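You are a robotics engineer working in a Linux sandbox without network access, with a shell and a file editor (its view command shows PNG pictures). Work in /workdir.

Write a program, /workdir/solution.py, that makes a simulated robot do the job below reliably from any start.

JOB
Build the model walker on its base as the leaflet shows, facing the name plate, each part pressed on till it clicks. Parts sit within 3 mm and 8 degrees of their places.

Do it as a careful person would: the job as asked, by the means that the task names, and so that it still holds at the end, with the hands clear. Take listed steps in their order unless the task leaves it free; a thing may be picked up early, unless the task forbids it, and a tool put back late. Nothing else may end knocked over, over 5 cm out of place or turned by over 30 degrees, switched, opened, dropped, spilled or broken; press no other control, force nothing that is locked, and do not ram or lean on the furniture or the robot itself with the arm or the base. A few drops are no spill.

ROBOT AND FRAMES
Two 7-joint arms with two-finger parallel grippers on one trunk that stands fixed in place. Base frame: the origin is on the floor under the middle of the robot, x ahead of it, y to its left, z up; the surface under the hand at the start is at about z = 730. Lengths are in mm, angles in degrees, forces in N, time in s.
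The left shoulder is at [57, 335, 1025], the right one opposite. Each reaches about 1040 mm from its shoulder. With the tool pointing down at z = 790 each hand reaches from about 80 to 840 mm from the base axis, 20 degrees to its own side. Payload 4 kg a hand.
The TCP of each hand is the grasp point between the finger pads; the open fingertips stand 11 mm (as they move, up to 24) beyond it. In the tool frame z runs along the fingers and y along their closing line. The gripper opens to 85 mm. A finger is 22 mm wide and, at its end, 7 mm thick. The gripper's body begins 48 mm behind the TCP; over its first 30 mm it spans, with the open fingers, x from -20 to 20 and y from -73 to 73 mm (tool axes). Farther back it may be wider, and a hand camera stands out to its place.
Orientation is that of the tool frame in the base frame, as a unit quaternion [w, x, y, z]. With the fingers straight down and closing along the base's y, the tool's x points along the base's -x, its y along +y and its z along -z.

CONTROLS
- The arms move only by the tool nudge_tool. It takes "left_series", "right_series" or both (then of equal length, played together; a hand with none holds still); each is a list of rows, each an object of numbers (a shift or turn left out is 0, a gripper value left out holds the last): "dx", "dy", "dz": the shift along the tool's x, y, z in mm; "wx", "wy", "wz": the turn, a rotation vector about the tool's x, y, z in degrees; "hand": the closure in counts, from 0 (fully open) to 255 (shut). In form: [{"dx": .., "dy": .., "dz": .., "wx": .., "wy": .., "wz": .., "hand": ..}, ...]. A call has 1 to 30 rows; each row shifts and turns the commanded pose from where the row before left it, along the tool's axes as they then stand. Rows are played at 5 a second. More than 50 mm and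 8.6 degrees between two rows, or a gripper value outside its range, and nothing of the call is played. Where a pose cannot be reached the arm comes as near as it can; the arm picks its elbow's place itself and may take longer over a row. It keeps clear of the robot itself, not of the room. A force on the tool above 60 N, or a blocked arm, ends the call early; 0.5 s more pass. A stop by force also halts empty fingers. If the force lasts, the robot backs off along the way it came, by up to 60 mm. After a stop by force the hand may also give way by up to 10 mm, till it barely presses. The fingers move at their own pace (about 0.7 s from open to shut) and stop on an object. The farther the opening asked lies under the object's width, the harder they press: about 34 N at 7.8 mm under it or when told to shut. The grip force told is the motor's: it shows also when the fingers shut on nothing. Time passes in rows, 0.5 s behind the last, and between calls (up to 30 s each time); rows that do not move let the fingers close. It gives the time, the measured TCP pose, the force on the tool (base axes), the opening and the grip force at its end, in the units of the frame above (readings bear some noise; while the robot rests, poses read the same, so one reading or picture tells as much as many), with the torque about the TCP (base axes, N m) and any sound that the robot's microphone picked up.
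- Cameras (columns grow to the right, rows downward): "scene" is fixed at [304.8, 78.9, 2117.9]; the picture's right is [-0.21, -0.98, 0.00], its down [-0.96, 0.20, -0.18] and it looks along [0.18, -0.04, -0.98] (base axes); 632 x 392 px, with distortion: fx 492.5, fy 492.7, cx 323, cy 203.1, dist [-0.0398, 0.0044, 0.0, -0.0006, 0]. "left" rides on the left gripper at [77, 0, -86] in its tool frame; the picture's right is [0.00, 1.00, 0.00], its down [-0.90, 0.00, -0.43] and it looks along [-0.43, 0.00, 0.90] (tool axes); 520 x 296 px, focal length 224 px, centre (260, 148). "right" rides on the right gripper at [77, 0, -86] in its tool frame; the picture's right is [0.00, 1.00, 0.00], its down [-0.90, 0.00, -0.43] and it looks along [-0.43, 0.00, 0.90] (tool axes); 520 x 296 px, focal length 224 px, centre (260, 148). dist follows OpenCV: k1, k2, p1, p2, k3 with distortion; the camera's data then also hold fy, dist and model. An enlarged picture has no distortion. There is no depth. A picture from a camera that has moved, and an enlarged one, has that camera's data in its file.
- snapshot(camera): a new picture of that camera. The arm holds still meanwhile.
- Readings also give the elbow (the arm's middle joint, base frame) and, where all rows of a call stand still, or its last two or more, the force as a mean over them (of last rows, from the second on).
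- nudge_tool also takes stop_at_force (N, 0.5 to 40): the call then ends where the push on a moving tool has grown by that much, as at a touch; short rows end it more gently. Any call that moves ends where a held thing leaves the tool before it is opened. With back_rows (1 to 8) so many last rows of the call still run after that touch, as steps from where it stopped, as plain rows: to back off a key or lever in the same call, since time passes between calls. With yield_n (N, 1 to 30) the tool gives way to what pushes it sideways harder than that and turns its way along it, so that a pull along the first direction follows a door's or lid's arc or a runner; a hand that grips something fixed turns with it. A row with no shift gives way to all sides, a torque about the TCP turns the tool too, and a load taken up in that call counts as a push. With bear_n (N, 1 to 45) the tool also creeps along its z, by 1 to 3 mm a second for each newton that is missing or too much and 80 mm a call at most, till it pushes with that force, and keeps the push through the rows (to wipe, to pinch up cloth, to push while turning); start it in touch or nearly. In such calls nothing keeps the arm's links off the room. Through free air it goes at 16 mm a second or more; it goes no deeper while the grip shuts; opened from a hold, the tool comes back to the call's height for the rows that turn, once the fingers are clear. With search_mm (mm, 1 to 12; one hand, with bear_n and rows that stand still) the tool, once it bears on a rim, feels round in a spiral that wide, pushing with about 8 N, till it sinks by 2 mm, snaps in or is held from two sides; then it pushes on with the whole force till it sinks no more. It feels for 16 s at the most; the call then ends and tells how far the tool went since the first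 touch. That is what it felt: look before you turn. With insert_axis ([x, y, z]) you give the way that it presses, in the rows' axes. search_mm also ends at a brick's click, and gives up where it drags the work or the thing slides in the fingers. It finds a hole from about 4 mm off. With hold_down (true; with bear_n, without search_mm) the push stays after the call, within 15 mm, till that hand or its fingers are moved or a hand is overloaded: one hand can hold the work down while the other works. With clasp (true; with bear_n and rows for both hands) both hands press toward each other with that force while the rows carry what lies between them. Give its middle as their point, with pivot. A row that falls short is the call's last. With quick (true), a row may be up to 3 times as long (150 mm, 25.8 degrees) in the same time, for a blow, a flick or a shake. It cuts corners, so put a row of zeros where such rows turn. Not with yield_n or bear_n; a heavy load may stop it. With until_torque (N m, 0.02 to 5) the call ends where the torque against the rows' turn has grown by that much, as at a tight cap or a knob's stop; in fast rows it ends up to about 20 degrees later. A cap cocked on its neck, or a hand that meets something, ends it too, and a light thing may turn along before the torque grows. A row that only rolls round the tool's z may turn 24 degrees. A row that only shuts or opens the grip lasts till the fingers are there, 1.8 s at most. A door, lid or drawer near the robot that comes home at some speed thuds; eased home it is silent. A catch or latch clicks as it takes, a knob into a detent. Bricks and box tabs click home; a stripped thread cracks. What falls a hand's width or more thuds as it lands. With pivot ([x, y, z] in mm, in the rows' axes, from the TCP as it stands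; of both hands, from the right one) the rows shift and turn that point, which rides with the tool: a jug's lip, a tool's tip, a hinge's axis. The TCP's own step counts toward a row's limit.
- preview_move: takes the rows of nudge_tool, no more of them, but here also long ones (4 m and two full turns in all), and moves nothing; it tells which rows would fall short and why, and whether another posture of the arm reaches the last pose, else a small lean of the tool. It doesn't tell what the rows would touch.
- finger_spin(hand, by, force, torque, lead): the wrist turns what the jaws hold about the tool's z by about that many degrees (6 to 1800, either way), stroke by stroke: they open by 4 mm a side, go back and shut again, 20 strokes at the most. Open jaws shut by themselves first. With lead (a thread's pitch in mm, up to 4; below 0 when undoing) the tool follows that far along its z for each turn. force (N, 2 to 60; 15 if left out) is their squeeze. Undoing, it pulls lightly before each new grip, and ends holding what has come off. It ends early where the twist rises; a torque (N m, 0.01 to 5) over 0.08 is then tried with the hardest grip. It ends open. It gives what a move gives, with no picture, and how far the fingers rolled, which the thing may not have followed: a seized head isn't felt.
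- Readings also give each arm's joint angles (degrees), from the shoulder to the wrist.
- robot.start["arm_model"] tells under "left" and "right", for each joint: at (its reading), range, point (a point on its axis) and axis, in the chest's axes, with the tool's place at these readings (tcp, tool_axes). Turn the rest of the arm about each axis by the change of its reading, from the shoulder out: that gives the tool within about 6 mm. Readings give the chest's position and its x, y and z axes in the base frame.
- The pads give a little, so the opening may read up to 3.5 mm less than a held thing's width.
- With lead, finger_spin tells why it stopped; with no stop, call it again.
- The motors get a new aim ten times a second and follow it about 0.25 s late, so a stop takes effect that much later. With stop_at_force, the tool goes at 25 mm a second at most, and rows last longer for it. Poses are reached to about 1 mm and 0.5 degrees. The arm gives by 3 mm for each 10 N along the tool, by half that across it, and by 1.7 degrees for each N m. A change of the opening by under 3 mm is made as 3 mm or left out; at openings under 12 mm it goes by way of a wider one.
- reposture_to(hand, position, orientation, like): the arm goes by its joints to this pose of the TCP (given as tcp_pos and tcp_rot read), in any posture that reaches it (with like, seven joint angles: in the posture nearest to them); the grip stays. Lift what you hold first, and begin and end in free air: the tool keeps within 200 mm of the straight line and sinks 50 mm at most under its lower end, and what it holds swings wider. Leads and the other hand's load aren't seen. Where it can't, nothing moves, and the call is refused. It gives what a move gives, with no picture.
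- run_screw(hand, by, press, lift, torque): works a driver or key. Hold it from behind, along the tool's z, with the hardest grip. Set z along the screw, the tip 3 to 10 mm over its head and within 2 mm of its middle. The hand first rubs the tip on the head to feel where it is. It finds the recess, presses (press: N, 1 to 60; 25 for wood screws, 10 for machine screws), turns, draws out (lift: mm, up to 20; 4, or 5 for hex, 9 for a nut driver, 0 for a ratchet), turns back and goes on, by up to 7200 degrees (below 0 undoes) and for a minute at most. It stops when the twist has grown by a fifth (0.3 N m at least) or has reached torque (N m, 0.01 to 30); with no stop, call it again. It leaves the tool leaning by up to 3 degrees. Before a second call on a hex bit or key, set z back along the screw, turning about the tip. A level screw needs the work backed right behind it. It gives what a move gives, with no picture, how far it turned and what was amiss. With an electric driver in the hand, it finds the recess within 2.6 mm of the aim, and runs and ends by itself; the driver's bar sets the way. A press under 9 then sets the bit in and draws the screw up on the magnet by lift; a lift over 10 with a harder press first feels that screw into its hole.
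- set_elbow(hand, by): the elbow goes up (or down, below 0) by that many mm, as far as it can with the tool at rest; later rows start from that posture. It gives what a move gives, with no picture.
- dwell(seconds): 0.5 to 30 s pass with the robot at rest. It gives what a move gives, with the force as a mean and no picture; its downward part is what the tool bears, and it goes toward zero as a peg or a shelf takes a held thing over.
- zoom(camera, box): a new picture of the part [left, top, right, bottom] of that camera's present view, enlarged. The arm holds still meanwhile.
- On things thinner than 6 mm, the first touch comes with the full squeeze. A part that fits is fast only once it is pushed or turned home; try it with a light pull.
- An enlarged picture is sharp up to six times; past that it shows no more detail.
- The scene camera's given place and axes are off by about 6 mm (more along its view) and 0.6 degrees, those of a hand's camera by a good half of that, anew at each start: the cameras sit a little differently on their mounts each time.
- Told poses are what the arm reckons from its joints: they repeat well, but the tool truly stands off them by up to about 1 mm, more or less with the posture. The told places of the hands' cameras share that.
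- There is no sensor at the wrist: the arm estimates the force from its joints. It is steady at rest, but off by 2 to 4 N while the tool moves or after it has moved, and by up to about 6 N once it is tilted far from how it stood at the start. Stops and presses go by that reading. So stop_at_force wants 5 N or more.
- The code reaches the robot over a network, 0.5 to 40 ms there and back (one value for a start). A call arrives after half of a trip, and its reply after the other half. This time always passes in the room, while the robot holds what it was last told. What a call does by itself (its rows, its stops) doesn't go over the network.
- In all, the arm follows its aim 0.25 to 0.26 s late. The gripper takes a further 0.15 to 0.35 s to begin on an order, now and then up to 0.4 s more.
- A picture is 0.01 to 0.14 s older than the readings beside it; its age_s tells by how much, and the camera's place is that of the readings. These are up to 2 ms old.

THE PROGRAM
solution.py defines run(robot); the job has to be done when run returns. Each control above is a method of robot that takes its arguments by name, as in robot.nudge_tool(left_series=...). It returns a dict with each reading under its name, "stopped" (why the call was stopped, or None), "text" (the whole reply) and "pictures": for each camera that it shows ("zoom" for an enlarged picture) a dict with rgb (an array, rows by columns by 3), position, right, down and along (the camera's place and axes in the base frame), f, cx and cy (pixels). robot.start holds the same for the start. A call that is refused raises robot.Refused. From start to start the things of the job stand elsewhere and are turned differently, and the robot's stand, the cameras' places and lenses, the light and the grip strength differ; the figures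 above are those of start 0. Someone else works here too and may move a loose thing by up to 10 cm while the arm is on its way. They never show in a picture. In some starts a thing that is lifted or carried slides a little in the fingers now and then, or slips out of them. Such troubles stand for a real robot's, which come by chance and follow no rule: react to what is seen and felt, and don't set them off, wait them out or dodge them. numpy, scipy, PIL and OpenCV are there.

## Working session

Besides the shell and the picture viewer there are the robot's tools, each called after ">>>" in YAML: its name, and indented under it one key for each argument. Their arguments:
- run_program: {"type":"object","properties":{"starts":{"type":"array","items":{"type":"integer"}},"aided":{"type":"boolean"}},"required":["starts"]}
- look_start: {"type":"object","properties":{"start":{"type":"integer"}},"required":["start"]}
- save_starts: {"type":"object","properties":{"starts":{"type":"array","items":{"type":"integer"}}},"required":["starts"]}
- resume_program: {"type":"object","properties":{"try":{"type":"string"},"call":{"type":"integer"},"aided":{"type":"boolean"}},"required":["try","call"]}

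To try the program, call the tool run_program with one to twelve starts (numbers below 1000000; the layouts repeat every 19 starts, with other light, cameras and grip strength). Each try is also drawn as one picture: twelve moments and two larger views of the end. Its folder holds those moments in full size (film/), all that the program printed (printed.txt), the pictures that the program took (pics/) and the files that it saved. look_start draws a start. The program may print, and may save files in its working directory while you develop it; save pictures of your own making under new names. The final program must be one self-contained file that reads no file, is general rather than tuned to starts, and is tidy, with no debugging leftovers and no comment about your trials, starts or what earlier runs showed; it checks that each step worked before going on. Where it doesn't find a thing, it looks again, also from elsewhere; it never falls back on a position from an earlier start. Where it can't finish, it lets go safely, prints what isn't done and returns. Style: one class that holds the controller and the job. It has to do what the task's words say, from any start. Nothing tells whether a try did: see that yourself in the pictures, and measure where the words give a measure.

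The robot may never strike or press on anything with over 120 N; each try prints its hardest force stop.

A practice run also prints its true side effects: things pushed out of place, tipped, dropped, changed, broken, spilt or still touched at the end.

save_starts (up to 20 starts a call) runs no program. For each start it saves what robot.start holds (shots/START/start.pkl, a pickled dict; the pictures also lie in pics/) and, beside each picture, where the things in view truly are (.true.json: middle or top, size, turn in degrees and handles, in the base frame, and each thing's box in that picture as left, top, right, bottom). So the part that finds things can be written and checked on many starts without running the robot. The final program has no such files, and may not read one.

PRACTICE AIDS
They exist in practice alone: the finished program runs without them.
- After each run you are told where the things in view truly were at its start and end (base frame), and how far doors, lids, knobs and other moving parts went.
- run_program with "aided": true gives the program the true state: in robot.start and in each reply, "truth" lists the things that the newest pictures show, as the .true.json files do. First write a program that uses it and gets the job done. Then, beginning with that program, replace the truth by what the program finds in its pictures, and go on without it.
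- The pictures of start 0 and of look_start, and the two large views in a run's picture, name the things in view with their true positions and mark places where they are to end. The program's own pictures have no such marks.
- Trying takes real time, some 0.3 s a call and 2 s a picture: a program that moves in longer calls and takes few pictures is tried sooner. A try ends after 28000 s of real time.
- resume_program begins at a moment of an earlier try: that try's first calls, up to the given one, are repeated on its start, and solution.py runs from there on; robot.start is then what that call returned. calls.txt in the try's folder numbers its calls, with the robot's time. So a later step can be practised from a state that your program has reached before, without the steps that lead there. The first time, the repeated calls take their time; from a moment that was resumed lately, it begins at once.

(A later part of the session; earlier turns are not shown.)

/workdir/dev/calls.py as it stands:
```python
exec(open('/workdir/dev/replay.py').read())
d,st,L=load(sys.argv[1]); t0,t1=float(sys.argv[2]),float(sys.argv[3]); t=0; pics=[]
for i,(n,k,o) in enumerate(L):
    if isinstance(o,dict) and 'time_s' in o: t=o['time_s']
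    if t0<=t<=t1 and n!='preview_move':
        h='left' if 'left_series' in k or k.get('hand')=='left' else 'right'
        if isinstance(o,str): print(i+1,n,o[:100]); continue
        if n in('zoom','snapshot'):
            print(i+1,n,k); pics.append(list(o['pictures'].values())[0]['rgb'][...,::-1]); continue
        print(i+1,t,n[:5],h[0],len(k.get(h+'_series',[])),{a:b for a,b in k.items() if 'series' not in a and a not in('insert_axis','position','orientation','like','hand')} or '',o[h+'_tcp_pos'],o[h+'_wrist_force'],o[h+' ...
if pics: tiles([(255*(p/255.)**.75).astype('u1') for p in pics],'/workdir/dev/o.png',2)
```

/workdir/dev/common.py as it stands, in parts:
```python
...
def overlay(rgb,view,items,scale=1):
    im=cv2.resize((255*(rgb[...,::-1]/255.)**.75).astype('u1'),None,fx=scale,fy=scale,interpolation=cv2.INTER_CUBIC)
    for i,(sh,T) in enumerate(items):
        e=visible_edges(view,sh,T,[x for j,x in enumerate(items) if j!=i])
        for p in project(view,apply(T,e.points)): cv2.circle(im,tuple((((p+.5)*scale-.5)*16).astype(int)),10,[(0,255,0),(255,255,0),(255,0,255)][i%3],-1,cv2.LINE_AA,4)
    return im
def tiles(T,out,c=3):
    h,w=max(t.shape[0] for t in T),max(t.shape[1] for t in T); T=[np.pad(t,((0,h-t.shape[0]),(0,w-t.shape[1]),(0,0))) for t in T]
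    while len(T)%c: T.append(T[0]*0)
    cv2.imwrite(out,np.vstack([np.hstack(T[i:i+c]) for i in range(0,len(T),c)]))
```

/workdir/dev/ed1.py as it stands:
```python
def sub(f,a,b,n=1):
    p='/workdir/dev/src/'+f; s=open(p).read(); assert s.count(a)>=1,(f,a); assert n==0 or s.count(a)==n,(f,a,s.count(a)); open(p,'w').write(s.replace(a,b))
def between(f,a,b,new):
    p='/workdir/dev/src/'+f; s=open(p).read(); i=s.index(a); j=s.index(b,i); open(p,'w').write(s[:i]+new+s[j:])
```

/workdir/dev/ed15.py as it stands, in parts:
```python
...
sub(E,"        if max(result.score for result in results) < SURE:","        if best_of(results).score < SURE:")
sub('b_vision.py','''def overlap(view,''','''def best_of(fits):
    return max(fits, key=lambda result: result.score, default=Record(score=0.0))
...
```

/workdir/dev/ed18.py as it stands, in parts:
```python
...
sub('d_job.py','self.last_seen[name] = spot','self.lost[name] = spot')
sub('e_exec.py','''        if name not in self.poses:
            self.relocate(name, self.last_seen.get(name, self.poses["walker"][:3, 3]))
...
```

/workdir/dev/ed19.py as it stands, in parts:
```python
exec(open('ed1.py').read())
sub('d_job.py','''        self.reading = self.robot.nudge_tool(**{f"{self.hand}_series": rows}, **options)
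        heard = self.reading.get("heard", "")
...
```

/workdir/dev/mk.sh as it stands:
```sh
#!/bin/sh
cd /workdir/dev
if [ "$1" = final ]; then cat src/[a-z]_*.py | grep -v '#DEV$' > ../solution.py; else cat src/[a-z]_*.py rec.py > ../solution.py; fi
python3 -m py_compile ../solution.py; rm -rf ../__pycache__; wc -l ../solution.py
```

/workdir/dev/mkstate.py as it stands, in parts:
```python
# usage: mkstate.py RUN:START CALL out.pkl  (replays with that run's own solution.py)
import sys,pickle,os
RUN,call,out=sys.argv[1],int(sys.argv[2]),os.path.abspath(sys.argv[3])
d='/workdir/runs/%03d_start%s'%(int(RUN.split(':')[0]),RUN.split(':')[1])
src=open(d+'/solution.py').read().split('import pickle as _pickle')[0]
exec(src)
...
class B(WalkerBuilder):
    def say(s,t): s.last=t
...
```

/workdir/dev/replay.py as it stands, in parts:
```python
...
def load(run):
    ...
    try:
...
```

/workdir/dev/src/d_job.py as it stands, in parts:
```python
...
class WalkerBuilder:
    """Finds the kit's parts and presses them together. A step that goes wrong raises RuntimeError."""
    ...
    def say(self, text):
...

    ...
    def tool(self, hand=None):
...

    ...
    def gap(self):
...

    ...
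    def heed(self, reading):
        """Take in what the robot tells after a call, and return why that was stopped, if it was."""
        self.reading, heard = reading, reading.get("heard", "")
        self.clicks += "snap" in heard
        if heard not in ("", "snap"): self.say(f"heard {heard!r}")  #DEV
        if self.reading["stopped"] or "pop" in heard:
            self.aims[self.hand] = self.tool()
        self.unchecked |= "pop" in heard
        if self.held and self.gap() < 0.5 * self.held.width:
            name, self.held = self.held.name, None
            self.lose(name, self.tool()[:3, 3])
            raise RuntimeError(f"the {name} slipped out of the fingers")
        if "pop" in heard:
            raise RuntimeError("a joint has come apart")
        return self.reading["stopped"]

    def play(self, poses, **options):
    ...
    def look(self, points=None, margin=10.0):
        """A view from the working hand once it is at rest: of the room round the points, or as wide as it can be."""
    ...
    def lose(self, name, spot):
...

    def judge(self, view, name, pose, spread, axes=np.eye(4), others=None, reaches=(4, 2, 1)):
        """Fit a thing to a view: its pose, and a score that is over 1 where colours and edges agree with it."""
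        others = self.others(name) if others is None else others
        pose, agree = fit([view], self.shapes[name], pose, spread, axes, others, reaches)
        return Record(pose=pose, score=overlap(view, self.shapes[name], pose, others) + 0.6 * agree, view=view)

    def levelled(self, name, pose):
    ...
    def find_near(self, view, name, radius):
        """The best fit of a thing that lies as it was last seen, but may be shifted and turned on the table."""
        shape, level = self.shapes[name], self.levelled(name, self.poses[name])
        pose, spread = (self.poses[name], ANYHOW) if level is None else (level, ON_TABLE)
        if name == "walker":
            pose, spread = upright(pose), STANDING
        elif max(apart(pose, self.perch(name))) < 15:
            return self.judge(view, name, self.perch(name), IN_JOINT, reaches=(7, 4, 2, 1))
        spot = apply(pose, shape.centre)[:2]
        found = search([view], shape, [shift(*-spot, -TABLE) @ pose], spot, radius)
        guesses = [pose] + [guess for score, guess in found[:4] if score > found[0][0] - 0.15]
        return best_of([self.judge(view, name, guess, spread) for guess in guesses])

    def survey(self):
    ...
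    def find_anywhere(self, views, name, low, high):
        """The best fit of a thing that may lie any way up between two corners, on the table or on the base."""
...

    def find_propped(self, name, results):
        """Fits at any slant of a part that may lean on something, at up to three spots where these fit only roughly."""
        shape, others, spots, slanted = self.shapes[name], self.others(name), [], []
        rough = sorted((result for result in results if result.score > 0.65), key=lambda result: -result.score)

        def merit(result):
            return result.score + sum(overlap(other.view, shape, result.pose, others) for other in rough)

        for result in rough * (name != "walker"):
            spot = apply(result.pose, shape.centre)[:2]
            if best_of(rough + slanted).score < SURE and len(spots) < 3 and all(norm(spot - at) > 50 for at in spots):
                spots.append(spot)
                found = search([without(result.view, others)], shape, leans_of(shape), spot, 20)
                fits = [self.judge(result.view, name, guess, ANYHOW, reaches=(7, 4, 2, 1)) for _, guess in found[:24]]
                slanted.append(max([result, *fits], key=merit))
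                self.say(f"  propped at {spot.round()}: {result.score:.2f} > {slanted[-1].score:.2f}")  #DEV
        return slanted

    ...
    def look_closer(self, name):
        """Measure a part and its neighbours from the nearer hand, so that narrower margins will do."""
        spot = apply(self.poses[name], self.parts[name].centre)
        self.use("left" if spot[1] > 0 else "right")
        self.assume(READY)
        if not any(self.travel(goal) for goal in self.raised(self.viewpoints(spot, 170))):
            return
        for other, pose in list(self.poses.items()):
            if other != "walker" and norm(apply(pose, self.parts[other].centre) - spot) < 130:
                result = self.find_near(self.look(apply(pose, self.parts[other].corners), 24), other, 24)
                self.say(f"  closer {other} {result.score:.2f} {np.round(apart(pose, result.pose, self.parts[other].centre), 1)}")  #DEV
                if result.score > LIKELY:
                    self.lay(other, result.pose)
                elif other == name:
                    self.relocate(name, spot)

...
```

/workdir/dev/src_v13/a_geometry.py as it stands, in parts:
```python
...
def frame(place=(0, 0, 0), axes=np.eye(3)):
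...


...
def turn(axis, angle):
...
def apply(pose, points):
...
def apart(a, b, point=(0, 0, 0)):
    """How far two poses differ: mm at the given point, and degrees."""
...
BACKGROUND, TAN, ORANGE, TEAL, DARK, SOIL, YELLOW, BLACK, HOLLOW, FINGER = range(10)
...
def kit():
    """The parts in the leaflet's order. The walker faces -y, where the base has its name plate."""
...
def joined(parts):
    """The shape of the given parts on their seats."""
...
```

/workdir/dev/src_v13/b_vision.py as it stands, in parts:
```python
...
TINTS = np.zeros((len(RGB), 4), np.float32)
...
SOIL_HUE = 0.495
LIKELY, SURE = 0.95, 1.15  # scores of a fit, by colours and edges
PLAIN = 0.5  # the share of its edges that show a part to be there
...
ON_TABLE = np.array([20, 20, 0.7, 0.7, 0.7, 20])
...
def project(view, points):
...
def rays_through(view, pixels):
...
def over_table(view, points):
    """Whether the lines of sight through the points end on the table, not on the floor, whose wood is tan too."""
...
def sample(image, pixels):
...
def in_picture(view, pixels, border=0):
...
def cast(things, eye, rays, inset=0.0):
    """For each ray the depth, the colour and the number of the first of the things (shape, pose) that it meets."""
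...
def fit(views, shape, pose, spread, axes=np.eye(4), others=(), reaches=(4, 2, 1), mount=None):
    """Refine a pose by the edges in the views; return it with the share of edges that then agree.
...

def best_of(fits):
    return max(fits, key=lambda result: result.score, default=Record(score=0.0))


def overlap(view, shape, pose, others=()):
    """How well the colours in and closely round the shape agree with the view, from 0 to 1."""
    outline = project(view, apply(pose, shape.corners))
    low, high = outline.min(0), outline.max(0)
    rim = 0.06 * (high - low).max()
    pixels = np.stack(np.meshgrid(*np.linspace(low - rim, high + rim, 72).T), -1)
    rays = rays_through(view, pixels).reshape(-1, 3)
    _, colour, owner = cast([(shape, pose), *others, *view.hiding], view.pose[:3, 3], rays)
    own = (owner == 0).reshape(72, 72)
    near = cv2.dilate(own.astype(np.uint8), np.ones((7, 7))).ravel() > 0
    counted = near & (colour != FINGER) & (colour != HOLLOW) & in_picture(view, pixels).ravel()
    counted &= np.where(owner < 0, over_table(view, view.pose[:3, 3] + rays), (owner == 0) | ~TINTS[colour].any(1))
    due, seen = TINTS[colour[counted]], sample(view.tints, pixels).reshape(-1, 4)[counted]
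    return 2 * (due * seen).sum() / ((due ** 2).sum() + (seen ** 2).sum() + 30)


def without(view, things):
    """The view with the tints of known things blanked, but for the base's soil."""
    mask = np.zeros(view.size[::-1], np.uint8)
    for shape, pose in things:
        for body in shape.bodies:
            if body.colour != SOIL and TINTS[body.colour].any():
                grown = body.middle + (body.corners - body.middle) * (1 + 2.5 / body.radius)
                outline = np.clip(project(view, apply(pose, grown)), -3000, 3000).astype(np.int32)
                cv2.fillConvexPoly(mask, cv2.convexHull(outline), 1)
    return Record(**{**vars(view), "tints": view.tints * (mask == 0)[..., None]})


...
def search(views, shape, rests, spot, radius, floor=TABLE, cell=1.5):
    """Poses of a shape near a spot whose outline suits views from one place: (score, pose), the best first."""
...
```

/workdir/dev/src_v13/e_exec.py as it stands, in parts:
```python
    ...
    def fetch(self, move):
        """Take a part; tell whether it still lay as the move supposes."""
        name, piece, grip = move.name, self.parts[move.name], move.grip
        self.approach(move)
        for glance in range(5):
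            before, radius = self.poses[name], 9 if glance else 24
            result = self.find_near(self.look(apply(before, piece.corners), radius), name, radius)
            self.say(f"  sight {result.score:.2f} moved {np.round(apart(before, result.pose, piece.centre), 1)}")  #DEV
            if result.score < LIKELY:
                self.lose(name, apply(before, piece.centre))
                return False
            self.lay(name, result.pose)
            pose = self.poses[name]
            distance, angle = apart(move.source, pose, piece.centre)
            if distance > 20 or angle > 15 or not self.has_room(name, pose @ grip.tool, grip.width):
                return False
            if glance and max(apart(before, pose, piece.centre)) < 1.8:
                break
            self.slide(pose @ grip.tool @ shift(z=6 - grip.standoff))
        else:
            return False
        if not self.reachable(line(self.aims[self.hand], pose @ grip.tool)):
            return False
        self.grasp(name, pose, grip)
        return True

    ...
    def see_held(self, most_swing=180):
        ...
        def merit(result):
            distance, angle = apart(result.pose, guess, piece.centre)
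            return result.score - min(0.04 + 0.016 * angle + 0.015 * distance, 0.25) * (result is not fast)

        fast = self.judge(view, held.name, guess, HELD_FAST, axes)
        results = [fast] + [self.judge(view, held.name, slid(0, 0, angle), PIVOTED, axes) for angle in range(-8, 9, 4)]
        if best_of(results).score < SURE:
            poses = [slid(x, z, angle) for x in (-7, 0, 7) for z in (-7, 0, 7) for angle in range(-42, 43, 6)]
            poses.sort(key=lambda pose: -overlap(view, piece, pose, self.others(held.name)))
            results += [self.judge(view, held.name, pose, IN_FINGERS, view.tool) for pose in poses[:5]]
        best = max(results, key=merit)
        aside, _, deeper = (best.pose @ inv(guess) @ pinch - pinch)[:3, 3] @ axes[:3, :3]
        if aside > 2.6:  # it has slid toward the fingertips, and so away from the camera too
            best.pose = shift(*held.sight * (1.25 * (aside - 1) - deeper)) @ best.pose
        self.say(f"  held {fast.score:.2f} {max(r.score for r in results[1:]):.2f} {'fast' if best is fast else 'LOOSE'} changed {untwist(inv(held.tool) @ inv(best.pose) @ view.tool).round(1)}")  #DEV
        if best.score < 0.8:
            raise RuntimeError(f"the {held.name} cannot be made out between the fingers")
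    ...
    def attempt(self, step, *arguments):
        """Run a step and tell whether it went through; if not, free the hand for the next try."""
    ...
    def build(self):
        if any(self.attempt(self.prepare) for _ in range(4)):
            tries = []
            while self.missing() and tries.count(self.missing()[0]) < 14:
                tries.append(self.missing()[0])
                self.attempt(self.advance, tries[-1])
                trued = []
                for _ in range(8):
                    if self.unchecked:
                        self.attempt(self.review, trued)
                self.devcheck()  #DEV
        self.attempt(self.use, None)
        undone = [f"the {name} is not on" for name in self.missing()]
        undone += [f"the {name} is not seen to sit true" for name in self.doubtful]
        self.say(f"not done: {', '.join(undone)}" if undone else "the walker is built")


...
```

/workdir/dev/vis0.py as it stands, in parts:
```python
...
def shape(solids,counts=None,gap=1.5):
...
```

View /workdir/dev/o.png

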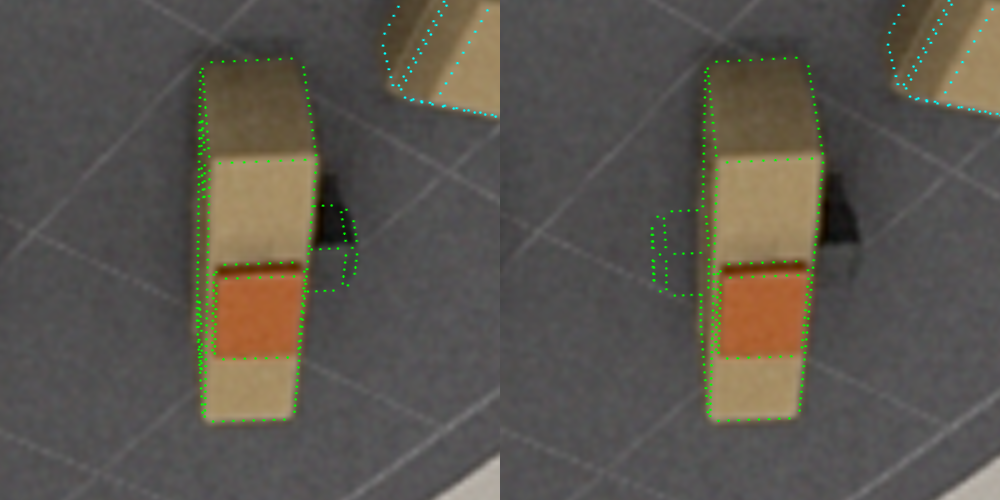

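```bash
cd /workdir/dev; cp -r src src_v14; cat > ed20.py <<'EOF'
exec(open('ed1.py').read())
between('b_vision.py','def best_of(fits):','def without(','''def best_of(fits):
    return max(fits, key=lambda result: result.score - result.doubt, default=Record(score=0.0))


def overlap(view, shape, pose, others=()):
    """How well the colours in and closely round the shape agree with the view, from 0 to 1.

    Also the share of it that lies in wrong patches too wide for blur: a small one may tell a pose from its twin.
    """
    outline = project(view, apply(pose, shape.corners))
    low, high = outline.min(0), outline.max(0)
    rim = 0.06 * (high - low).max()
    pixels = np.stack(np.meshgrid(*np.linspace(low - rim, high + rim, 72).T), -1)
    rays = rays_through(view, pixels).reshape(-1, 3)
    _, colour, owner = cast([(shape, pose), *others, *view.hiding], view.pose[:3, 3], rays)
    own = (owner == 0).reshape(72, 72)
    near = cv2.dilate(own.astype(np.uint8), np.ones((7, 7))).ravel() > 0
    counted = near & (colour != FINGER) & (colour != HOLLOW) & in_picture(view, pixels).ravel()
    counted &= np.where(owner < 0, over_table(view, view.pose[:3, 3] + rays), (owner == 0) | ~TINTS[colour].any(1))
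    due, seen = TINTS[colour] * counted[:, None], sample(view.tints, pixels).reshape(-1, 4) * counted[:, None]
    wrong = (abs(np.minimum(due.sum(1), 1) - np.minimum(seen.sum(1), 1)) > 0.6).reshape(72, 72).astype(np.uint8)
    blur = max(1.5 * view.f / norm(apply(pose, shape.centre) - view.pose[:3, 3]), 3.5)
    cells = np.clip(np.ceil(blur * 71 / (high - low + 2 * rim)), 2, 20).astype(int)
    patches = cv2.morphologyEx(wrong, cv2.MORPH_OPEN, np.ones(cells[::-1]))
    return Record(share=2 * (due * seen).sum() / ((due ** 2).sum() + (seen ** 2).sum() + 30),
                  patches=patches.sum() / (own.sum() + 1))


''')
sub('d_job.py','''        return Record(pose=pose, score=overlap(view, self.shapes[name], pose, others) + 0.6 * agree, view=view)
''','''        colours = overlap(view, self.shapes[name], pose, others)
        return Record(pose=pose, score=colours.share + 0.6 * agree, doubt=min(3 * colours.patches, 0.1), view=view)
''')
sub('d_job.py','''        return best_of([self.judge(view, name, guess, spread) for guess in guesses])
''','''        results = [self.judge(view, name, guess, spread) for guess in guesses]
        for result in results:
            result.doubt += 0.03 * (apart(result.pose, pose)[1] > 90)
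        return best_of(results)
''')
sub('d_job.py','overlap(other.view, shape, result.pose, others) for','overlap(other.view, shape, result.pose, others).share for')
sub('e_exec.py','-overlap(view, piece, pose, self.others(held.name)))','-overlap(view, piece, pose, self.others(held.name)).share)')
between('d_job.py','''        if self.held and self.gap() < 0.5''','''        if "pop" in heard:
            raise''','''        stopped = reading["stopped"]
        if self.held and (self.gap() < 0.5 * self.held.width or "left the tool" in (stopped or "")):
            self.reading, name = self.robot.dwell(seconds=1.0), self.held.name
            self.held.width = self.gap()
            if self.gap() > 3:
                raise RuntimeError(f"the {name} hangs in the fingers by an end")
            self.held = None
            self.lose(name, self.tool()[:3, 3])
            raise RuntimeError(f"the {name} slipped out of the fingers")
''')
sub('d_job.py','''            raise RuntimeError("a joint has come apart")
        return self.reading["stopped"]
''','''            raise RuntimeError("a joint has come apart")
        return stopped
''')
sub('d_job.py','''        self.reading, heard = reading, reading.get("heard", "")
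''','''        self.reading, stopped, heard = reading, reading["stopped"], reading.get("heard", "")
''')
sub('d_job.py','''        if self.reading["stopped"] or "pop" in heard:''','''        if stopped or "pop" in heard:''')
sub('d_job.py','''        stopped = reading["stopped"]
        if self.held and''','''        if self.held and''')
EOF
python3 ed20.py; grep -n 'overlap(' src/*.py; grep -n -A22 'def heed' src/d_job.py
cat > tw2.py <<'EOF'
exec(open('/workdir/dev/common.py').read())
P=kit()
for f in sorted(glob.glob('/tmp/tw_*.pkl')):
    for t,kind,name,view,pose,score,others,built in pickle.load(open(f,'rb')):
        sh=P[name]; oth=[(joined([P[n] for n in built]) if k=='walker' else P[k],p) for k,p in others]
        c=frame({'hip':(0,0,8),'torso':(0,-1.6,27),'head':(0,0,10)}[name]); R=[]
        for ax in ('','x','y','z'):
            g=pose if not ax else pose@c@turn(ax,180)@inv(c)
            p,a=fit([view],sh,g,ON_TABLE,np.eye(4),oth)
            o=overlap(view,sh,p,oth); R.append((o.share+.6*a,o.patches,ax))
        r=max(R[1:]); 
        if R[0][1]>.005 or r[0]>R[0][0]-.06 and not(t>320 and '4027' in f): print(f[11:16],t,kind,name,pose[2,:3].round(1),np.round(R[0][:2],3),r[2],np.round(r[:2],3))
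EOF
OMP_NUM_THREADS=1 python3 tw2.py
```

```text
src/b_vision.py:184:def overlap(view, shape, pose, others=()):
src/d_job.py:242:        colours = overlap(view, self.shapes[name], pose, others)
src/d_job.py:343:            return result.score + sum(overlap(other.view, shape, result.pose, others).share for other in rough)
src/e_exec.py:105:            poses.sort(key=lambda pose: -overlap(view, piece, pose, self.others(held.name)).share)
55:    def heed(self, reading):
56-        """Take in what the robot tells after a call, and return why that was stopped, if it was."""
57-        self.reading, stopped, heard = reading, reading["stopped"], reading.get("heard", "")
58-        self.clicks += "snap" in heard
59-        if heard not in ("", "snap"): self.say(f"heard {heard!r}")  #DEV
60-        if stopped or "pop" in heard:
61-            self.aims[self.hand] = self.tool()
62-        self.unchecked |= "pop" in heard
63-        if self.held and (self.gap() < 0.5 * self.held.width or "left the tool" in (stopped or "")):
64-            self.reading, name = self.robot.dwell(seconds=1.0), self.held.name
65-            self.held.width = self.gap()
66-            if self.gap() > 3:
67-                raise RuntimeError(f"the {name} hangs in the fingers by an end")
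68-            self.held = None
69-            self.lose(name, self.tool()[:3, 3])
70-            raise RuntimeError(f"the {name} slipped out of the fingers")
71-        if "pop" in heard:
72-            raise RuntimeError("a joint has come apart")
73-        return stopped
74-
75-    def play(self, poses, **options):
76-        """Take the working hand through the poses."""
77-        for first in range(0, len(poses), 30):
_4012 333.1 near hip [ 0.   0.6 -0.8] [1.48 0.  ] y [1.46 0.03]
_4012 334.2 near hip [ 0.   0.6 -0.8] [1.49 0.  ] y [1.48 0.02]
_4012 366.0 any hip [ 0.  1. -0.] [1.37 0.  ] y [1.34 0.06]
_4012 488.6 near torso [-0.  -0.8  0.6] [1.4  0.01] z [1.16 0.14]
_4014 446.7 any torso [-0.  -0.5 -0.8] [1.16 0.02] z [0.87 0.12]
_4014 458.5 any torso [ 0.   0.6 -0.8] [1.19 0.  ] z [1.26 0.  ]
_4014 728.5 near head [ 0.   0.8 -0.6] [1.15 0.02] y [1.17 0.  ]
_4014 742.6 near head [ 0.   0.8 -0.6] [1.17 0.05] y [1.14 0.  ]
_4014 743.8 near head [-0.   0.8 -0.6] [1.13 0.03] y [1.14 0.  ]
_4015 336.7 any hip [-0.  0.  1.] [1.19 0.01] y [1.09 0.05]
_4015 434.2 near torso [ 0.4  0.  -0.9] [1.31 0.01] z [1.06 0.1 ]
_4015 435.4 near torso [ 0.4  0.  -0.9] [1.32 0.01] z [1.1  0.07]
_4015 465.1 near torso [ 1. -0. -0.] [1.45 0.01] z [1.3  0.02]
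_4015 466.4 near torso [ 1. -0. -0.] [1.45 0.01] z [1.31 0.02]
_4017 323.0 near hip [-0. -0.  1.] [1.52 0.01] y [1.32 0.06]
_4017 364.3 near torso [-0.  0.  1.] [1.46 0.01] z [1.14 0.1 ]
_4017 405.3 any torso [ 0.   0.6 -0.8] [0.91 0.03] x [0.89 0.07]
_4017 424.5 any torso [-0.  1. -0.] [1.07 0.13] z [1.14 0.14]
_4017 488.6 any torso [0. 0. 1.] [1.44 0.01] z [1.23 0.04]
_4017 871.1 near head [-0. -1.  0.] [1.4 0. ] y [1.35 0.  ]
_4018 499.3 near torso [ 0. -0.  1.] [1.45 0.01] z [1.15 0.11]
_4019 486.2 near hip [ 0.   0.6 -0.8] [1.44 0.  ] y [1.43 0.03]
_4019 487.1 near hip [ 0.   0.6 -0.8] [1.47 0.  ] y [1.46 0.02]
_4020 372.8 any torso [0. 0. 1.] [1.35 0.01] z [1.09 0.11]
_4027 279.1 any hip [-0. -1.  0.] [1.29 0.  ] y [1.27 0.  ]
_4027 299.0 near hip [ 0. -1.  0.] [1.42 0.  ] y [1.4  0.02]
_4027 301.3 near hip [-0. -1.  0.] [1.42 0.03] y [1.42 0.  ]
_4027 306.6 near hip [-0. -1.  0.] [1.44 0.  ] y [1.42 0.02]
_4027 311.7 near hip [-0. -1.  0.] [1.44 0.  ] y [1.42 0.02]
_4027 313.9 near hip [-0. -1.  0.] [1.43 0.03] y [1.42 0.  ]
_4027 318.9 near hip [-0. -1.  0.] [1.44 0.  ] y [1.42 0.02]
_4027 326.4 near hip [-0. -1.  0.] [1.41 0.03] y [1.4 0. ]
_4027 339.0 near hip [-0. -1.  0.] [1.41 0.03] y [1.4 0. ]
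_4027 352.1 near hip [-0. -1.  0.] [1.43 0.03] y [1.42 0.  ]
_4027 364.6 near hip [-0. -1.  0.] [1.41 0.03] y [1.4 0. ]
_4027 377.5 near hip [-0. -1.  0.] [1.41 0.03] y [1.4 0. ]
```

```bash
cd /workdir; sed -n '/^ 70[0-9]/,/^ 79/p' runs/044_start4014/say.txt | cut -c1-140 | head -30; cat runs/04[046]_*/say.txt | awk '$3=="sight"{printf "%.1f\n",int($4*10)/10}' | sort | uniq -c; grep -E 'sight (0\.9[5-9]|1\.[01]|1\.2[0-4])' runs/04[046]_*/say.txt | cut -c6-90
```

```text
 702.2 s    footing 0.65 plate 59 changed [0.1 0.  0.1]
 702.2 s      lamp arm 0.82 [ 0.6  0.5 -0.2 -0.1  0.5 -0.1] misfit 0.9
 702.2 s      claw arm 0.90 [-0.3 -1.4  0.2 -0.1  0.4  1.6] misfit 1.8
 702.2 s  head: left 15>15 w26
 707.5 s    sight 0.04 moved [31.4 20. ]
 707.5 s  looking for the head
 710.8 s    from the hand: 1.37
 710.8 s    the head is at [553.  98. 743.] up [ 0.01  0.78 -0.62]
 710.8 s  head: left 8>30 w26, right 45>45 w26
 728.5 s    sight 1.15 moved [  2.8 178.7]
 728.5 s  head: left 8>30 w26, right 45>45 w26
 742.6 s    sight 1.11 moved [1.7 2.5]
 743.8 s    sight 1.14 moved [1.  1.1]
 747.5 s    gap 25.5 of 26, force 38.1 off [ 0.2 -0.6 -0.5 -0.1 -0.2  0.2]
 750.5 s    dropped at [547.  80. 782.]
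 750.5 s  trouble: DROP head
 751.4 s  looking for the head
 756.4 s    from the hand: 1.32
 756.4 s    the head is at [555.  63. 739.] up [ 0.01 -0.01  1.  ]
 756.4 s  head: right 16>15 w26
 771.4 s    sight 1.47 moved [2.3 1.1]
 772.5 s    sight 1.46 moved [0.8 0.4]
 776.4 s    gap 26.0 of 26, force 38.0 off [ 0.1 -0.4  0.3  0.2  0.   0.3]
 782.7 s    walker 1.26 changed [-0.5 -1.3  0.   0.   0.   0.4]
 782.7 s    play 0.71 [-0.5 -0.1  0.3] turned [-0.5 -0.6  1.3]
 782.7 s    held 1.36 1.38 fast changed [ 0.3 -0.4  0.2 -0.   0.   0. ]
 785.4 s    held 1.35 1.39 fast changed [ 0.  0.  0. -0.  0.  0.]
 796.6 s    push 9.0/1 7.7/3 7.4/4 6.6/6 6.1/7 5.0/8 4.5/9 4.0/12 3.5/13 -0.4/11 click
      2 0.0
      1 0.2
      2 0.4
      1 0.6
      1 0.8
      6 1.1
     10 1.2
    133 1.3
    552 1.4
    153 1.5
040_start4000/say.txt: 121.9 s    sight 1.20 moved [2.  0.8]
040_start4004/say.txt: 248.8 s    sight 1.19 moved [0.2 0.5]
040_start4011/say.txt: 230.1 s    sight 1.22 moved [1.  0.4]
044_start4014/say.txt: 483.9 s    sight 1.23 moved [0.3 1. ]
044_start4014/say.txt: 728.5 s    sight 1.15 moved [  2.8 178.7]
044_start4014/say.txt: 742.6 s    sight 1.11 moved [1.7 2.5]
044_start4014/say.txt: 743.8 s    sight 1.14 moved [1.  1.1]
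044_start4018/say.txt: 164.5 s    sight 1.24 moved [0.4 0.8]
046_start4026/say.txt: 309.9 s    sight 1.18 moved [3.2 3. ]
046_start4026/say.txt: 312.1 s    sight 1.17 moved [0.4 0.7]
```

```bash
cd /workdir/dev; cat > tw3.py <<'EOF'
exec(open('/workdir/dev/common.py').read())
P=kit(); T=[]
for t,kind,name,view,pose,score,others,built in [x for x in pickle.load(open('/tmp/tw_044_4014.pkl','rb')) if 705<x[0]<745]:
    sh=P[name]; oth=[(joined([P[n] for n in built]) if k=='walker' else P[k],p) for k,p in others]
    print(t,kind,score,pose[2,:3])
    k=5 if kind=='any' else 1
    im=overlay(view.picture['rgb'],view,[(sh,pose)],k); u=(project(view,apply(pose,sh.centre))*k).astype(int)
    T.append(im[max(u[1]-148,0):u[1]+148,max(u[0]-250,0):u[0]+250])
    if kind=='near':
        spot=apply(pose,sh.centre)[:2]
        R=[]
        for sc,g in search([view],sh,sh.rests,spot,12)[:16]:
            p,a=fit([view],sh,g,ON_TABLE,np.eye(4),oth); o=overlap(view,sh,p,oth); R.append((round(o.share+.6*a,2),round(o.patches,2),p[2,:3].round(2).tolist()))
        print(sorted(R)[::-1][:4])
print([r[2,:3].round(2) for r in P['head'].rests])
tiles(T,'o.png',2)
EOF
OMP_NUM_THREADS=1 python3 tw3.py
```

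```text
710.8 any 1.3722610442761836 [ 0.01  0.78 -0.62]
728.5 near 1.1482755673737404 [ 0.    0.79 -0.62]
[(np.float64(1.47), np.float64(0.0), [0.01, -0.0, 1.0]), (np.float64(1.32), np.float64(0.01), [-0.01, 0.0, 1.0]), (np.float64(1.28), np.float64(0.07), [-0.01, -0.01, 1.0]), (np.float64(1.26), np.float64(0.02), [-0.0, 0.91, 0.42])]
742.6 near 1.1123379001150275 [ 0.   0.8 -0.6]
[(np.float64(1.48), np.float64(0.0), [-0.0, -0.0, 1.0]), (np.float64(1.28), np.float64(0.04), [1.0, -0.02, -0.0]), (np.float64(1.28), np.float64(0.03), [-0.0, 0.0, 1.0]), (np.float64(1.28), np.float64(0.02), [0.01, -0.01, 1.0])]
743.8 near 1.1376651762917267 [-0.    0.79 -0.61]
[(np.float64(1.5), np.float64(0.0), [0.0, 0.0, 1.0]), (np.float64(1.37), np.float64(0.01), [-0.0, -0.01, 1.0]), (np.float64(1.26), np.float64(0.02), [-0.62, 0.79, 0.0]), (np.float64(1.24), np.float64(0.03), [0.0, -0.0, 1.0])]
[array([0., 0., 1.]), array([0.  , 0.91, 0.41]), array([-1.,  0.,  0.]), array([ 0., -1.,  0.]), array([1., 0., 0.]), array([0., 1., 0.]), array([ 0.62,  0.78, -0.  ]), array([-0.62,  0.78, -0.  ]), array([-0.94,  0.  , -0.33]), array([ 0.94,  0.  , -0.33]), array([ 0.  ,  0.79, -0.62]), array([ 0.,  0., -1.])]
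```

View /workdir/dev/o.png

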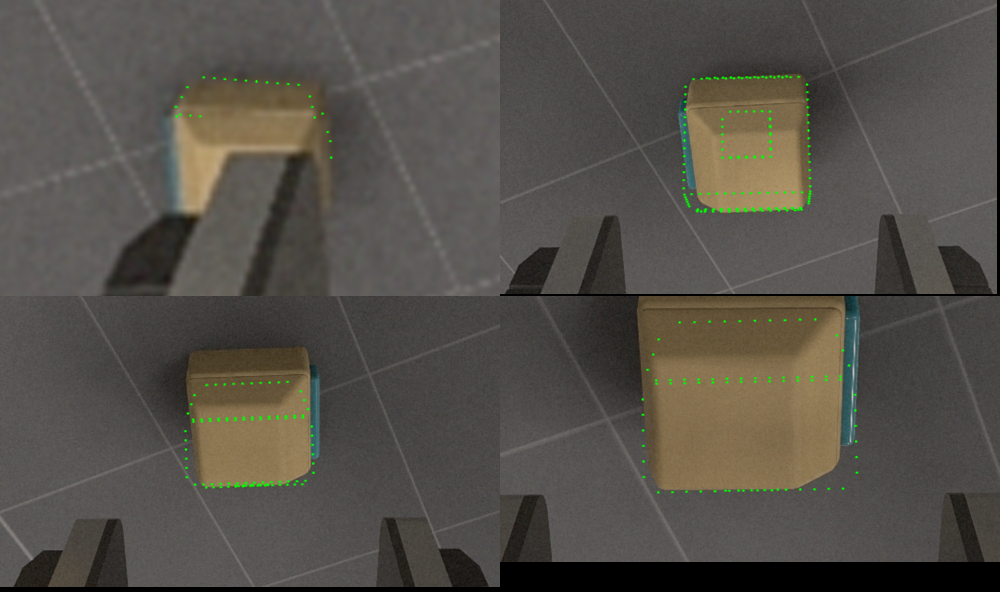

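```bash
cd /workdir/dev; cat > ed21.py <<'EOF'
exec(open('ed1.py').read())
sub('b_vision.py','default=Record(score=0.0))','default=Record(score=0.0, doubt=0.0))')
sub('b_vision.py','LIKELY, SURE = 0.95, 1.15 ','LIKELY, SURE, EXACT = 0.95, 1.15, 1.38 ')
sub('d_job.py','''    def find_propped(self''','''    def see_lying(self, name, radius):
        """Look at a loose part and fit it as it lay; if that suits only roughly, also any other way up."""
        piece, pose = self.parts[name], self.poses[name]
        view, spot = self.look(apply(pose, piece.corners), radius), apply(pose, piece.centre)[:2]
        result = self.find_near(view, name, radius)
        other = result if result.score > EXACT else self.find_anywhere([view], name, spot - 60, spot + 60)
        if other is not result: self.say(f"  any way up {other.score:.2f} for {result.score:.2f}")  #DEV
        return other if other.score - other.doubt > max(result.score + 0.05, SURE) else result

    def find_propped(self''')
sub('d_job.py','result = self.find_near(self.look(apply(pose, self.parts[other].corners), 24), other, 24)','result = self.see_lying(other, 24)')
sub('e_exec.py','''            before, radius = self.poses[name], 9 if glance else 24
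            result = self.find_near(self.look(apply(before, piece.corners), radius), name, radius)
''','''            before = self.poses[name]
            result = self.see_lying(name, 9 if glance else 24)
''')
EOF
python3 ed21.py; ./mk.sh; cat > tw4.py <<'EOF'
exec(open('/workdir/dev/common.py').read())
P=kit()
b=WalkerBuilder.__new__(WalkerBuilder); b.parts=P; b.held=None; b.reading={'time_s':0}
n=0
for f in sorted(glob.glob('/tmp/tw_*.pkl')):
    for t,kind,name,view,pose,score,others,built in pickle.load(open(f,'rb')):
        if kind!='near' or (score>1.43 and pose[2,2]>.9) or '4027' in f and t>320: continue
        b.shapes={'walker':joined([P[n] for n in built]),**P}; b.poses={**dict(others),name:pose}; b.look=lambda *a:view; b.say=lambda s:None
        t0=time.time(); r=b.see_lying(name,9); d=apart(r.pose,pose,P[name].centre); n+=1
        if max(d)>2 or time.time()-t0>2.5: print(f[11:16],t,name,round(score,2),round(r.score,2),np.round(d,1),r.pose[2,:3].round(1),round(time.time()-t0,1))
print(n)
EOF
OMP_NUM_THREADS=1 python3 tw4.py; cat mkres.sh; OMP_NUM_THREADS=1 python3 mkstate.py 046:4027 212 /tmp/s4027.pkl relocate
```

```text
2005 ../solution.py
_4014 483.9 torso 1.23 1.23 [0. 0.] [-0.  -0.5 -0.9] 4.2
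_4014 485.2 torso 1.26 1.26 [0.  0.1] [-0.  -0.5 -0.9] 4.7
_4014 728.5 head 1.15 1.47 [  3.8 143.5] [ 0. -0.  1.] 2.4
_4014 742.6 head 1.11 1.48 [  4.7 143.1] [-0. -0.  1.] 2.1
_4014 743.8 head 1.14 1.5 [  5.3 144. ] [0. 0. 1.] 2.3
_4015 434.2 torso 1.31 1.31 [0. 0.] [ 0.4  0.  -0.9] 5.5
_4015 435.4 torso 1.32 1.32 [0. 0.] [ 0.4  0.  -0.9] 6.0
_4019 612.6 torso 1.36 1.36 [0. 0.] [-0. -1. -0.] 5.8
_4027 301.3 hip 1.42 1.41 [  0.8 180. ] [ 0. -1.  0.] 0.4
_4027 313.9 hip 1.42 1.42 [  0.8 180. ] [ 0. -1.  0.] 0.4
53
#!/bin/sh
# usage: mkres.sh state.pkl < body of go(b)
cd /workdir/dev; ./mk.sh >/dev/null
{ echo; echo "import base64 as _b64, zlib as _z"; python3 - "$1" <<'PY'
import sys,pickle,base64,zlib,numpy as np
s=pickle.load(open(sys.argv[1],'rb'))
for k in('parts','shapes'): s.pop(k)
print("_STATE=%r"%base64.b64encode(zlib.compress(pickle.dumps(s))).decode())
PY
cat <<'PY'
def _resume(robot):
    b=WalkerBuilder.__new__(WalkerBuilder); vars(b).update(_pickle.loads(_z.decompress(_b64.b64decode(_STATE))))
    b.robot=robot; b.parts=kit(); b.shapes=dict(b.parts); b.set_built(b.built); b.prepare=lambda:None
    go(b)
_run=_resume
PY
cat; } >> ../solution.py; ls -la ../solution.py
stopped
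212 trouble: the hip slipped out of the fingers ['base', 'bent leg', 'straight leg'] None
```

```bash
cd /workdir/dev; ./mkres.sh /tmp/s4027.pkl <<< 'def go(b): b.build()'
```

```text
-rw-r--r-- 1 agent agent 1783978 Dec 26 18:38 ../solution.py
```

>>> resume_program:
  try: "046_start4027"
  call: 212

```text
start 4027: the program ran to its end; ended at 765 s after 435 calls; force stops 0; side effects: none; picture: runs/047_start4027/film.png
truly, at the start (base frame, mm): model base middle [684.0, 6.0, 741.0], turned 17.0 degrees; bent model leg middle [638.0, -190.0, 740.0], turned -92.0 degrees; straight model leg middle [552.0, -72.0, 740.0], turned 125.0 degrees; model hip block middle [536.0, -246.0, 742.0], turned -132.0 degrees; model torso middle [726.0, -225.0, 755.0], turned 125.0 degrees; claw arm middle [816.0, -101.0, 745.0], turned 6.0 degrees; lamp arm middle [478.0, 70.0, 742.0], turned -74.0 degrees; model head middle [573.0, 99.0, 740.0], turned 110.0 degrees; black piano key middle [528.0, -346.0, 744.0], turned -93.0 degrees; a piano key middle [509.0, -398.0, 738.0], turned -92.0 degrees; d piano key middle [509.0, -450.0, 738.0], turned -89.0 degrees; black piano key middle [688.0, -331.0, 744.0], turned -93.0 degrees; black piano key middle [678.0, -373.0, 744.0], turned -86.0 degrees; blue patch lead middle [504.0, 286.0, 733.0]; blue plug middle [596.0, 265.0, 736.0], turned -90.0 degrees; high c piano key middle [509.0, -502.0, 738.0], turned -87.0 degrees
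truly, at the end (base frame, mm): model base middle [684.0, 6.0, 741.0], turned 17.0 degrees; bent model leg middle [668.0, -12.0, 784.0], turned 16.0 degrees; straight model leg middle [702.0, 22.0, 784.0], turned 17.0 degrees; model hip block middle [685.0, 6.0, 827.0], turned 17.0 degrees; model torso middle [684.0, 10.0, 856.0], turned 18.0 degrees; claw arm middle [650.0, -19.0, 843.0], turned 17.0 degrees; lamp arm middle [728.0, 9.0, 843.0], turned 17.0 degrees; model head middle [685.0, 7.0, 883.0], turned 17.0 degrees; d piano key middle [509.0, -450.0, 738.0], turned -89.0 degrees; high c piano key middle [509.0, -502.0, 738.0], turned -87.0 degrees; white patch lead middle [504.0, 471.0, 733.0]; a piano key middle [509.0, -398.0, 738.0], turned -92.0 degrees; f piano key middle [509.0, -554.0, 738.0], turned -92.0 degrees; yellow patch lead middle [504.0, 378.0, 733.0]; black piano key middle [528.0, -346.0, 744.0], turned -93.0 degrees; low c piano key middle [509.0, -606.0, 738.0], turned -87.0 degrees
 273.2 s  looking for the hip
 486.4 s  trouble: the claw arm slipped out of the fingers
 487.5 s  looking for the claw arm
 522.5 s  trouble: the claw arm slipped out of the fingers
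 523.7 s  looking for the claw arm
 764.6 s  the walker is built
```

```bash
cd /workdir/dev; OMP_NUM_THREADS=1 python3 mkstate.py 046:4026 113 /tmp/s4026.pkl; ./mkres.sh /tmp/s4026.pkl <<'EOF'
def go(b):
    b.attempt(b.heed, b.robot.start); b.build()
EOF
sed -n 112,116p ../runs/046_start4026/calls.txt | cut -c1-150
```

```text
end
113   gap 16.8 of 17, force 43.7 off [ 0.1 -0.3  0.1 -0.1  0.1  0.1] ['base'] bent leg
-rw-r--r-- 1 agent agent 2611616 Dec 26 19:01 ../solution.py
112 185.1 s nudge_tool
113 185.4 s preview_move
114 186.5 s nudge_tool
115 187.5 s nudge_tool
116 187.6 s preview_move
```

>>> resume_program:
  try: "046_start4026"
  call: 114

```text
start 4026: the program ran to its end; ended at 772 s after 526 calls; force stops 0; side effects: none; picture: runs/048_start4026/film.png
truly, at the start (base frame, mm): model base middle [662.0, -65.0, 741.0], turned -82.0 degrees; bent model leg middle [663.0, 162.0, 740.0], turned -5.0 degrees; straight model leg middle [651.0, 69.0, 740.0], turned 112.0 degrees; model hip block middle [795.0, 1.0, 742.0], turned 39.0 degrees; model torso middle [677.0, -214.0, 755.0], turned -81.0 degrees; claw arm middle [485.0, -21.0, 745.0], turned 90.0 degrees; lamp arm middle [477.0, 168.0, 742.0], turned -23.0 degrees; model head middle [763.0, 93.0, 740.0], turned 54.0 degrees; black piano key middle [527.0, -346.0, 744.0], turned -93.0 degrees; a piano key middle [509.0, -398.0, 738.0], turned -92.0 degrees; d piano key middle [509.0, -450.0, 738.0], turned -89.0 degrees; black piano key middle [687.0, -331.0, 744.0], turned -93.0 degrees; black piano key middle [677.0, -373.0, 744.0], turned -86.0 degrees; high c piano key middle [509.0, -502.0, 738.0], turned -87.0 degrees; black piano key middle [687.0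, -419.0, 744.0], turned -88.0 degrees; blue patch lead middle [504.0, 286.0, 733.0]
truly, at the end (base frame, mm): model base middle [664.0, -64.0, 741.0], turned -83.0 degrees; bent model leg middle [648.0, -45.0, 784.0], turned -83.0 degrees; straight model leg middle [676.0, -84.0, 784.0], turned -83.0 degrees; model hip block middle [662.0, -64.0, 827.0], turned -84.0 degrees; model torso middle [666.0, -64.0, 856.0], turned -83.0 degrees; claw arm middle [644.0, -25.0, 843.0], turned -81.0 degrees; lamp arm middle [657.0, -107.0, 843.0], turned -83.0 degrees; model head middle [663.0, -64.0, 883.0], turned -83.0 degrees; d piano key middle [509.0, -450.0, 738.0], turned -89.0 degrees; high c piano key middle [509.0, -502.0, 738.0], turned -87.0 degrees; white patch lead middle [505.0, 471.0, 733.0]; a piano key middle [509.0, -398.0, 738.0], turned -92.0 degrees; f piano key middle [509.0, -554.0, 738.0], turned -92.0 degrees; yellow patch lead middle [504.0, 378.0, 733.0]; black piano key middle [527.0, -346.0, 744.0], turned -93.0 degrees; low c piano key middle [509.0, -606.0, 738.0], turned -87.0 degrees
 188.8 s  trouble: the bent leg hangs in the fingers by an end
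 217.7 s  trouble: the bent leg slipped out of the fingers
 218.9 s  looking for the bent leg
 349.0 s  trouble: the straight leg slipped out of the fingers
 350.2 s  looking for the straight leg
 374.3 s  trouble: the straight leg slipped out of the fingers
 375.5 s  looking for the straight leg
 410.4 s  trouble: the straight leg slipped out of the fingers
 411.5 s  looking for the straight leg
 772.2 s  the walker is built
```

```bash
cd /workdir/dev; uptime; ps aux --sort=-%cpu | head -4 | cut -c1-150; head -24 ../runs/048_start4026/say.txt | cut -c1-130; grep -c 'any way up' ../runs/04[78]*/say.txt;  grep 'any way up' ../runs/04[78]*/say.txt | cut -c9-; OMP_NUM_THREADS=1 python3 calls.py 048:4026 186 200 | cut -c1-150; cat judge.py
```

```text
 19:23:54 up 17:31,  0 users,  load average: 0.05, 0.08, 0.15
USER       PID %CPU %MEM    VSZ   RSS TTY      STAT START   TIME COMMAND
root      7878  0.8  0.0      0     0 ?        I    11:40   4:09 [kdamond.0]
root         1  0.5  0.3  67588 14452 ?        S<Ll 01:52   6:09 /process_api --firecracker-init --addr 0.0.0.0:2024 --max-ws-buffer-size 32768 --bloc
 188.8 s  trouble: the bent leg hangs in the fingers by an end
 194.0 s  bent leg: right 15>15 w18
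 201.1 s    sight 1.40 moved [26.   0.7]
 201.1 s  bent leg: right 15>15 w18
 206.1 s    any way up 1.38 for 1.38
 206.1 s    sight 1.38 moved [0.2 0.5]
 210.4 s    sight 1.39 moved [0.3 0.5]
 214.6 s    gap 18.0 of 18, force 44.0 off [0.3 0.6 0.4 0.1 0.  0.4]
 217.7 s  trouble: the bent leg slipped out of the fingers
 218.9 s  looking for the bent leg
 223.5 s    from the hand: 1.27
 223.5 s    the bent leg is at [ 599. -158.  758.] up [ 0.   -0.01  1.  ]
 223.5 s  bent leg: right 1>1 w18
 237.7 s    sight 1.43 moved [1.5 0.5]
 239.9 s    sight 1.44 moved [0.5 0.3]
 243.5 s    gap 18.0 of 18, force 44.1 off [ 0.2 -0.5 -0.  -0.3 -0.  -0. ]
 246.5 s    walker 1.40 changed [ 1.1  1.3  0.   0.  -0.  -0.5]
 247.7 s    held 1.44 1.44 fast changed [ 0.9 -0.2  0.5  0.  -0.  -0. ]
 251.2 s    held 1.26 1.28 fast changed [-2.3  1.  -1.3  0.   0.  -0. ]
 267.3 s    push 11.2/1 10.1/4 9.6/5 9.2/7 8.8/9 8.0/10 4.7/9 4.7/11 4.7/13 4.7/15 4.6/18 4.6/20 4.5/23 4.2/26 3.6/27 1.7/26 click
 268.6 s    aside [0. 0.] air [ 0.4 -0.2 11.5] landed [2.6 2.  1.1]
 268.6 s  the bent leg is pressed home
 269.7 s    footing 0.78 plate 59 changed [-0.5 -0.1 -0.3]
 269.7 s      bent leg 0.79 [-0.1 -0.5 -0.4 -1.2 -1.6  0.9] misfit 2.8
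../runs/047_start4027/say.txt:1
../runs/048_start4026/say.txt:6
047_start4027/say.txt: 649.2 s    any way up 1.38 for 1.38
048_start4026/say.txt: 206.1 s    any way up 1.38 for 1.38
048_start4026/say.txt: 336.8 s    any way up 1.37 for 1.37
048_start4026/say.txt: 390.2 s    any way up 1.23 for 1.23
048_start4026/say.txt: 397.5 s    any way up 1.28 for 1.28
048_start4026/say.txt: 429.8 s    any way up 1.27 for 1.27
048_start4026/say.txt: 434.4 s    any way up 1.30 for 1.30
1 188.8 dwell r 0 {'seconds': 1.0} [568.3, -102.6, 831.5] [1.7, 0.6, -1.3] [-0.17, 0.11, 0.05] 8.0  
3 190.3 nudge r 3  [545.8, -162.7, 833.5] [2.3, 0.6, -2.0] [-0.2, 0.34, 0.2] 8.0  
4 191.7 nudge r 9 {'stop_at_force': 5} [546.2, -162.9, 828.4] [2.0, 0.9, 0.1] [-0.16, 0.36, 0.16] 8.0  stopped in row 4 (right hand): the force on the
5 192.8 nudge r 1  [546.1, -162.9, 828.4] [2.1, 0.7, -0.4] [-0.16, 0.37, 0.16] 20.4  
6 194.0 nudge r 3  [536.7, -163.5, 865.9] [3.7, 0.7, -2.6] [-0.09, 0.39, 0.16] 20.4  
8 198.9 nudge r 12  [551.7, -180.4, 875.0] [1.8, -0.2, -0.9] [-0.09, 0.03, 0.12] 20.4  
# stdin lines: start  then 8 groups x,y,z,yaw (base, bent, straight, hip, torso, claw, lamp, head)
exec(open('/workdir/dev/common.py').read())
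K=kit(); BIAS={'lamp arm':np.array([-1.2,0,0])*0,'claw arm':np.zeros(3)}
allE=[]
for l in sys.stdin:
    w=l.split()
    if not w: continue
    G=np.array([[float(v) for v in g.split(',')] for g in w[1:]]); B=shift(*G[0,:2],730)@turn('z',G[0,3]); E=[]
    for n,g in zip(list(K)[1:],G[1:]):
        V=np.vstack([b.corners for b in K[n].bodies]); e=apply(inv(B),g[:3])-apply(K[n].seat,(V.min(0)+V.max(0))/2)
        E.append([*e,(g[3]-G[0,3]+180)%360-180])
    E=np.array(E); allE.append(E); d=norm(E[:,:3],axis=1)
    print(w[0],'max %.1f mm (%s) %d deg |'%(d.max(),list(K)[1+d.argmax()],abs(E[:,3]).max()),d.round(1))
print('mean',np.mean(allE,0).round(1).tolist())
```

```bash
cd /workdir/dev; sed -i 's/tries.count(self.missing()\[0\]) < 14/tries.count(self.missing()[0]) < 20/' src/e_exec.py; cp -r src src_v15; ./mk.sh final; awk 'length>120' ../solution.py; python3 unused.py; grep -nE 'DEV|pickle|open\(|traceback|devcheck|\.chain\b' ../solution.py; grep -n '#' ../solution.py | cut -c1-150; grep -n 'self.say' ../solution.py | cut -c1-150
```

```text
1934 ../solution.py
unused def run
unused def __init__
unused const BACKGROUND
20:# ---------------------------------------------------------------- poses
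80:# ---------------------------------------------------------------- shapes
296:# ---------------------------------------------------------------- seeing
302:LIKELY, SURE, EXACT = 0.95, 1.15, 1.38  # scores of a fit, by colours and edges
303:PLAIN = 0.5  # the share of its edges that show a part to be there
597:# ---------------------------------------------------------------- hands, arms and the room
609:# From cautious to bold: the mm taken to be free round the kit, those kept from loose parts by the fingers and from
610:# all things by the rest of the hand, and those by which the fingers open wider than a part.
787:# ---------------------------------------------------------------- the job
819:    # ------------------------------------------------------------ moving
964:    # ------------------------------------------------------------ looking
1213:    # ------------------------------------------------------------ planning
1391:    # ------------------------------------------------------------ handling
1497:        if aside > 2.6:  # it has slid toward the fingertips, and so away from the camera too
1629:    # ------------------------------------------------------------ pressing
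1728:            goal = tool @ shift(*np.clip(100 * tool[2, :2], (-8, -4), (8, 4)))  # a leaning tip pushes with its low edge
1773:    # ------------------------------------------------------------ checking
1843:    # ------------------------------------------------------------ the whole job
1160:        self.say(f"looking for the {name}")
1741:        self.say(f"the {name} is pressed home")
1804:            self.say(f"the {name} has come off")
1809:        self.say(f"truing up the {name}")
1905:            self.say(f"trouble: {mishap}")
1911:                self.say(f"trouble: {mishap}")
1930:        self.say(f"not done: {', '.join(undone)}" if undone else "the walker is built")
```

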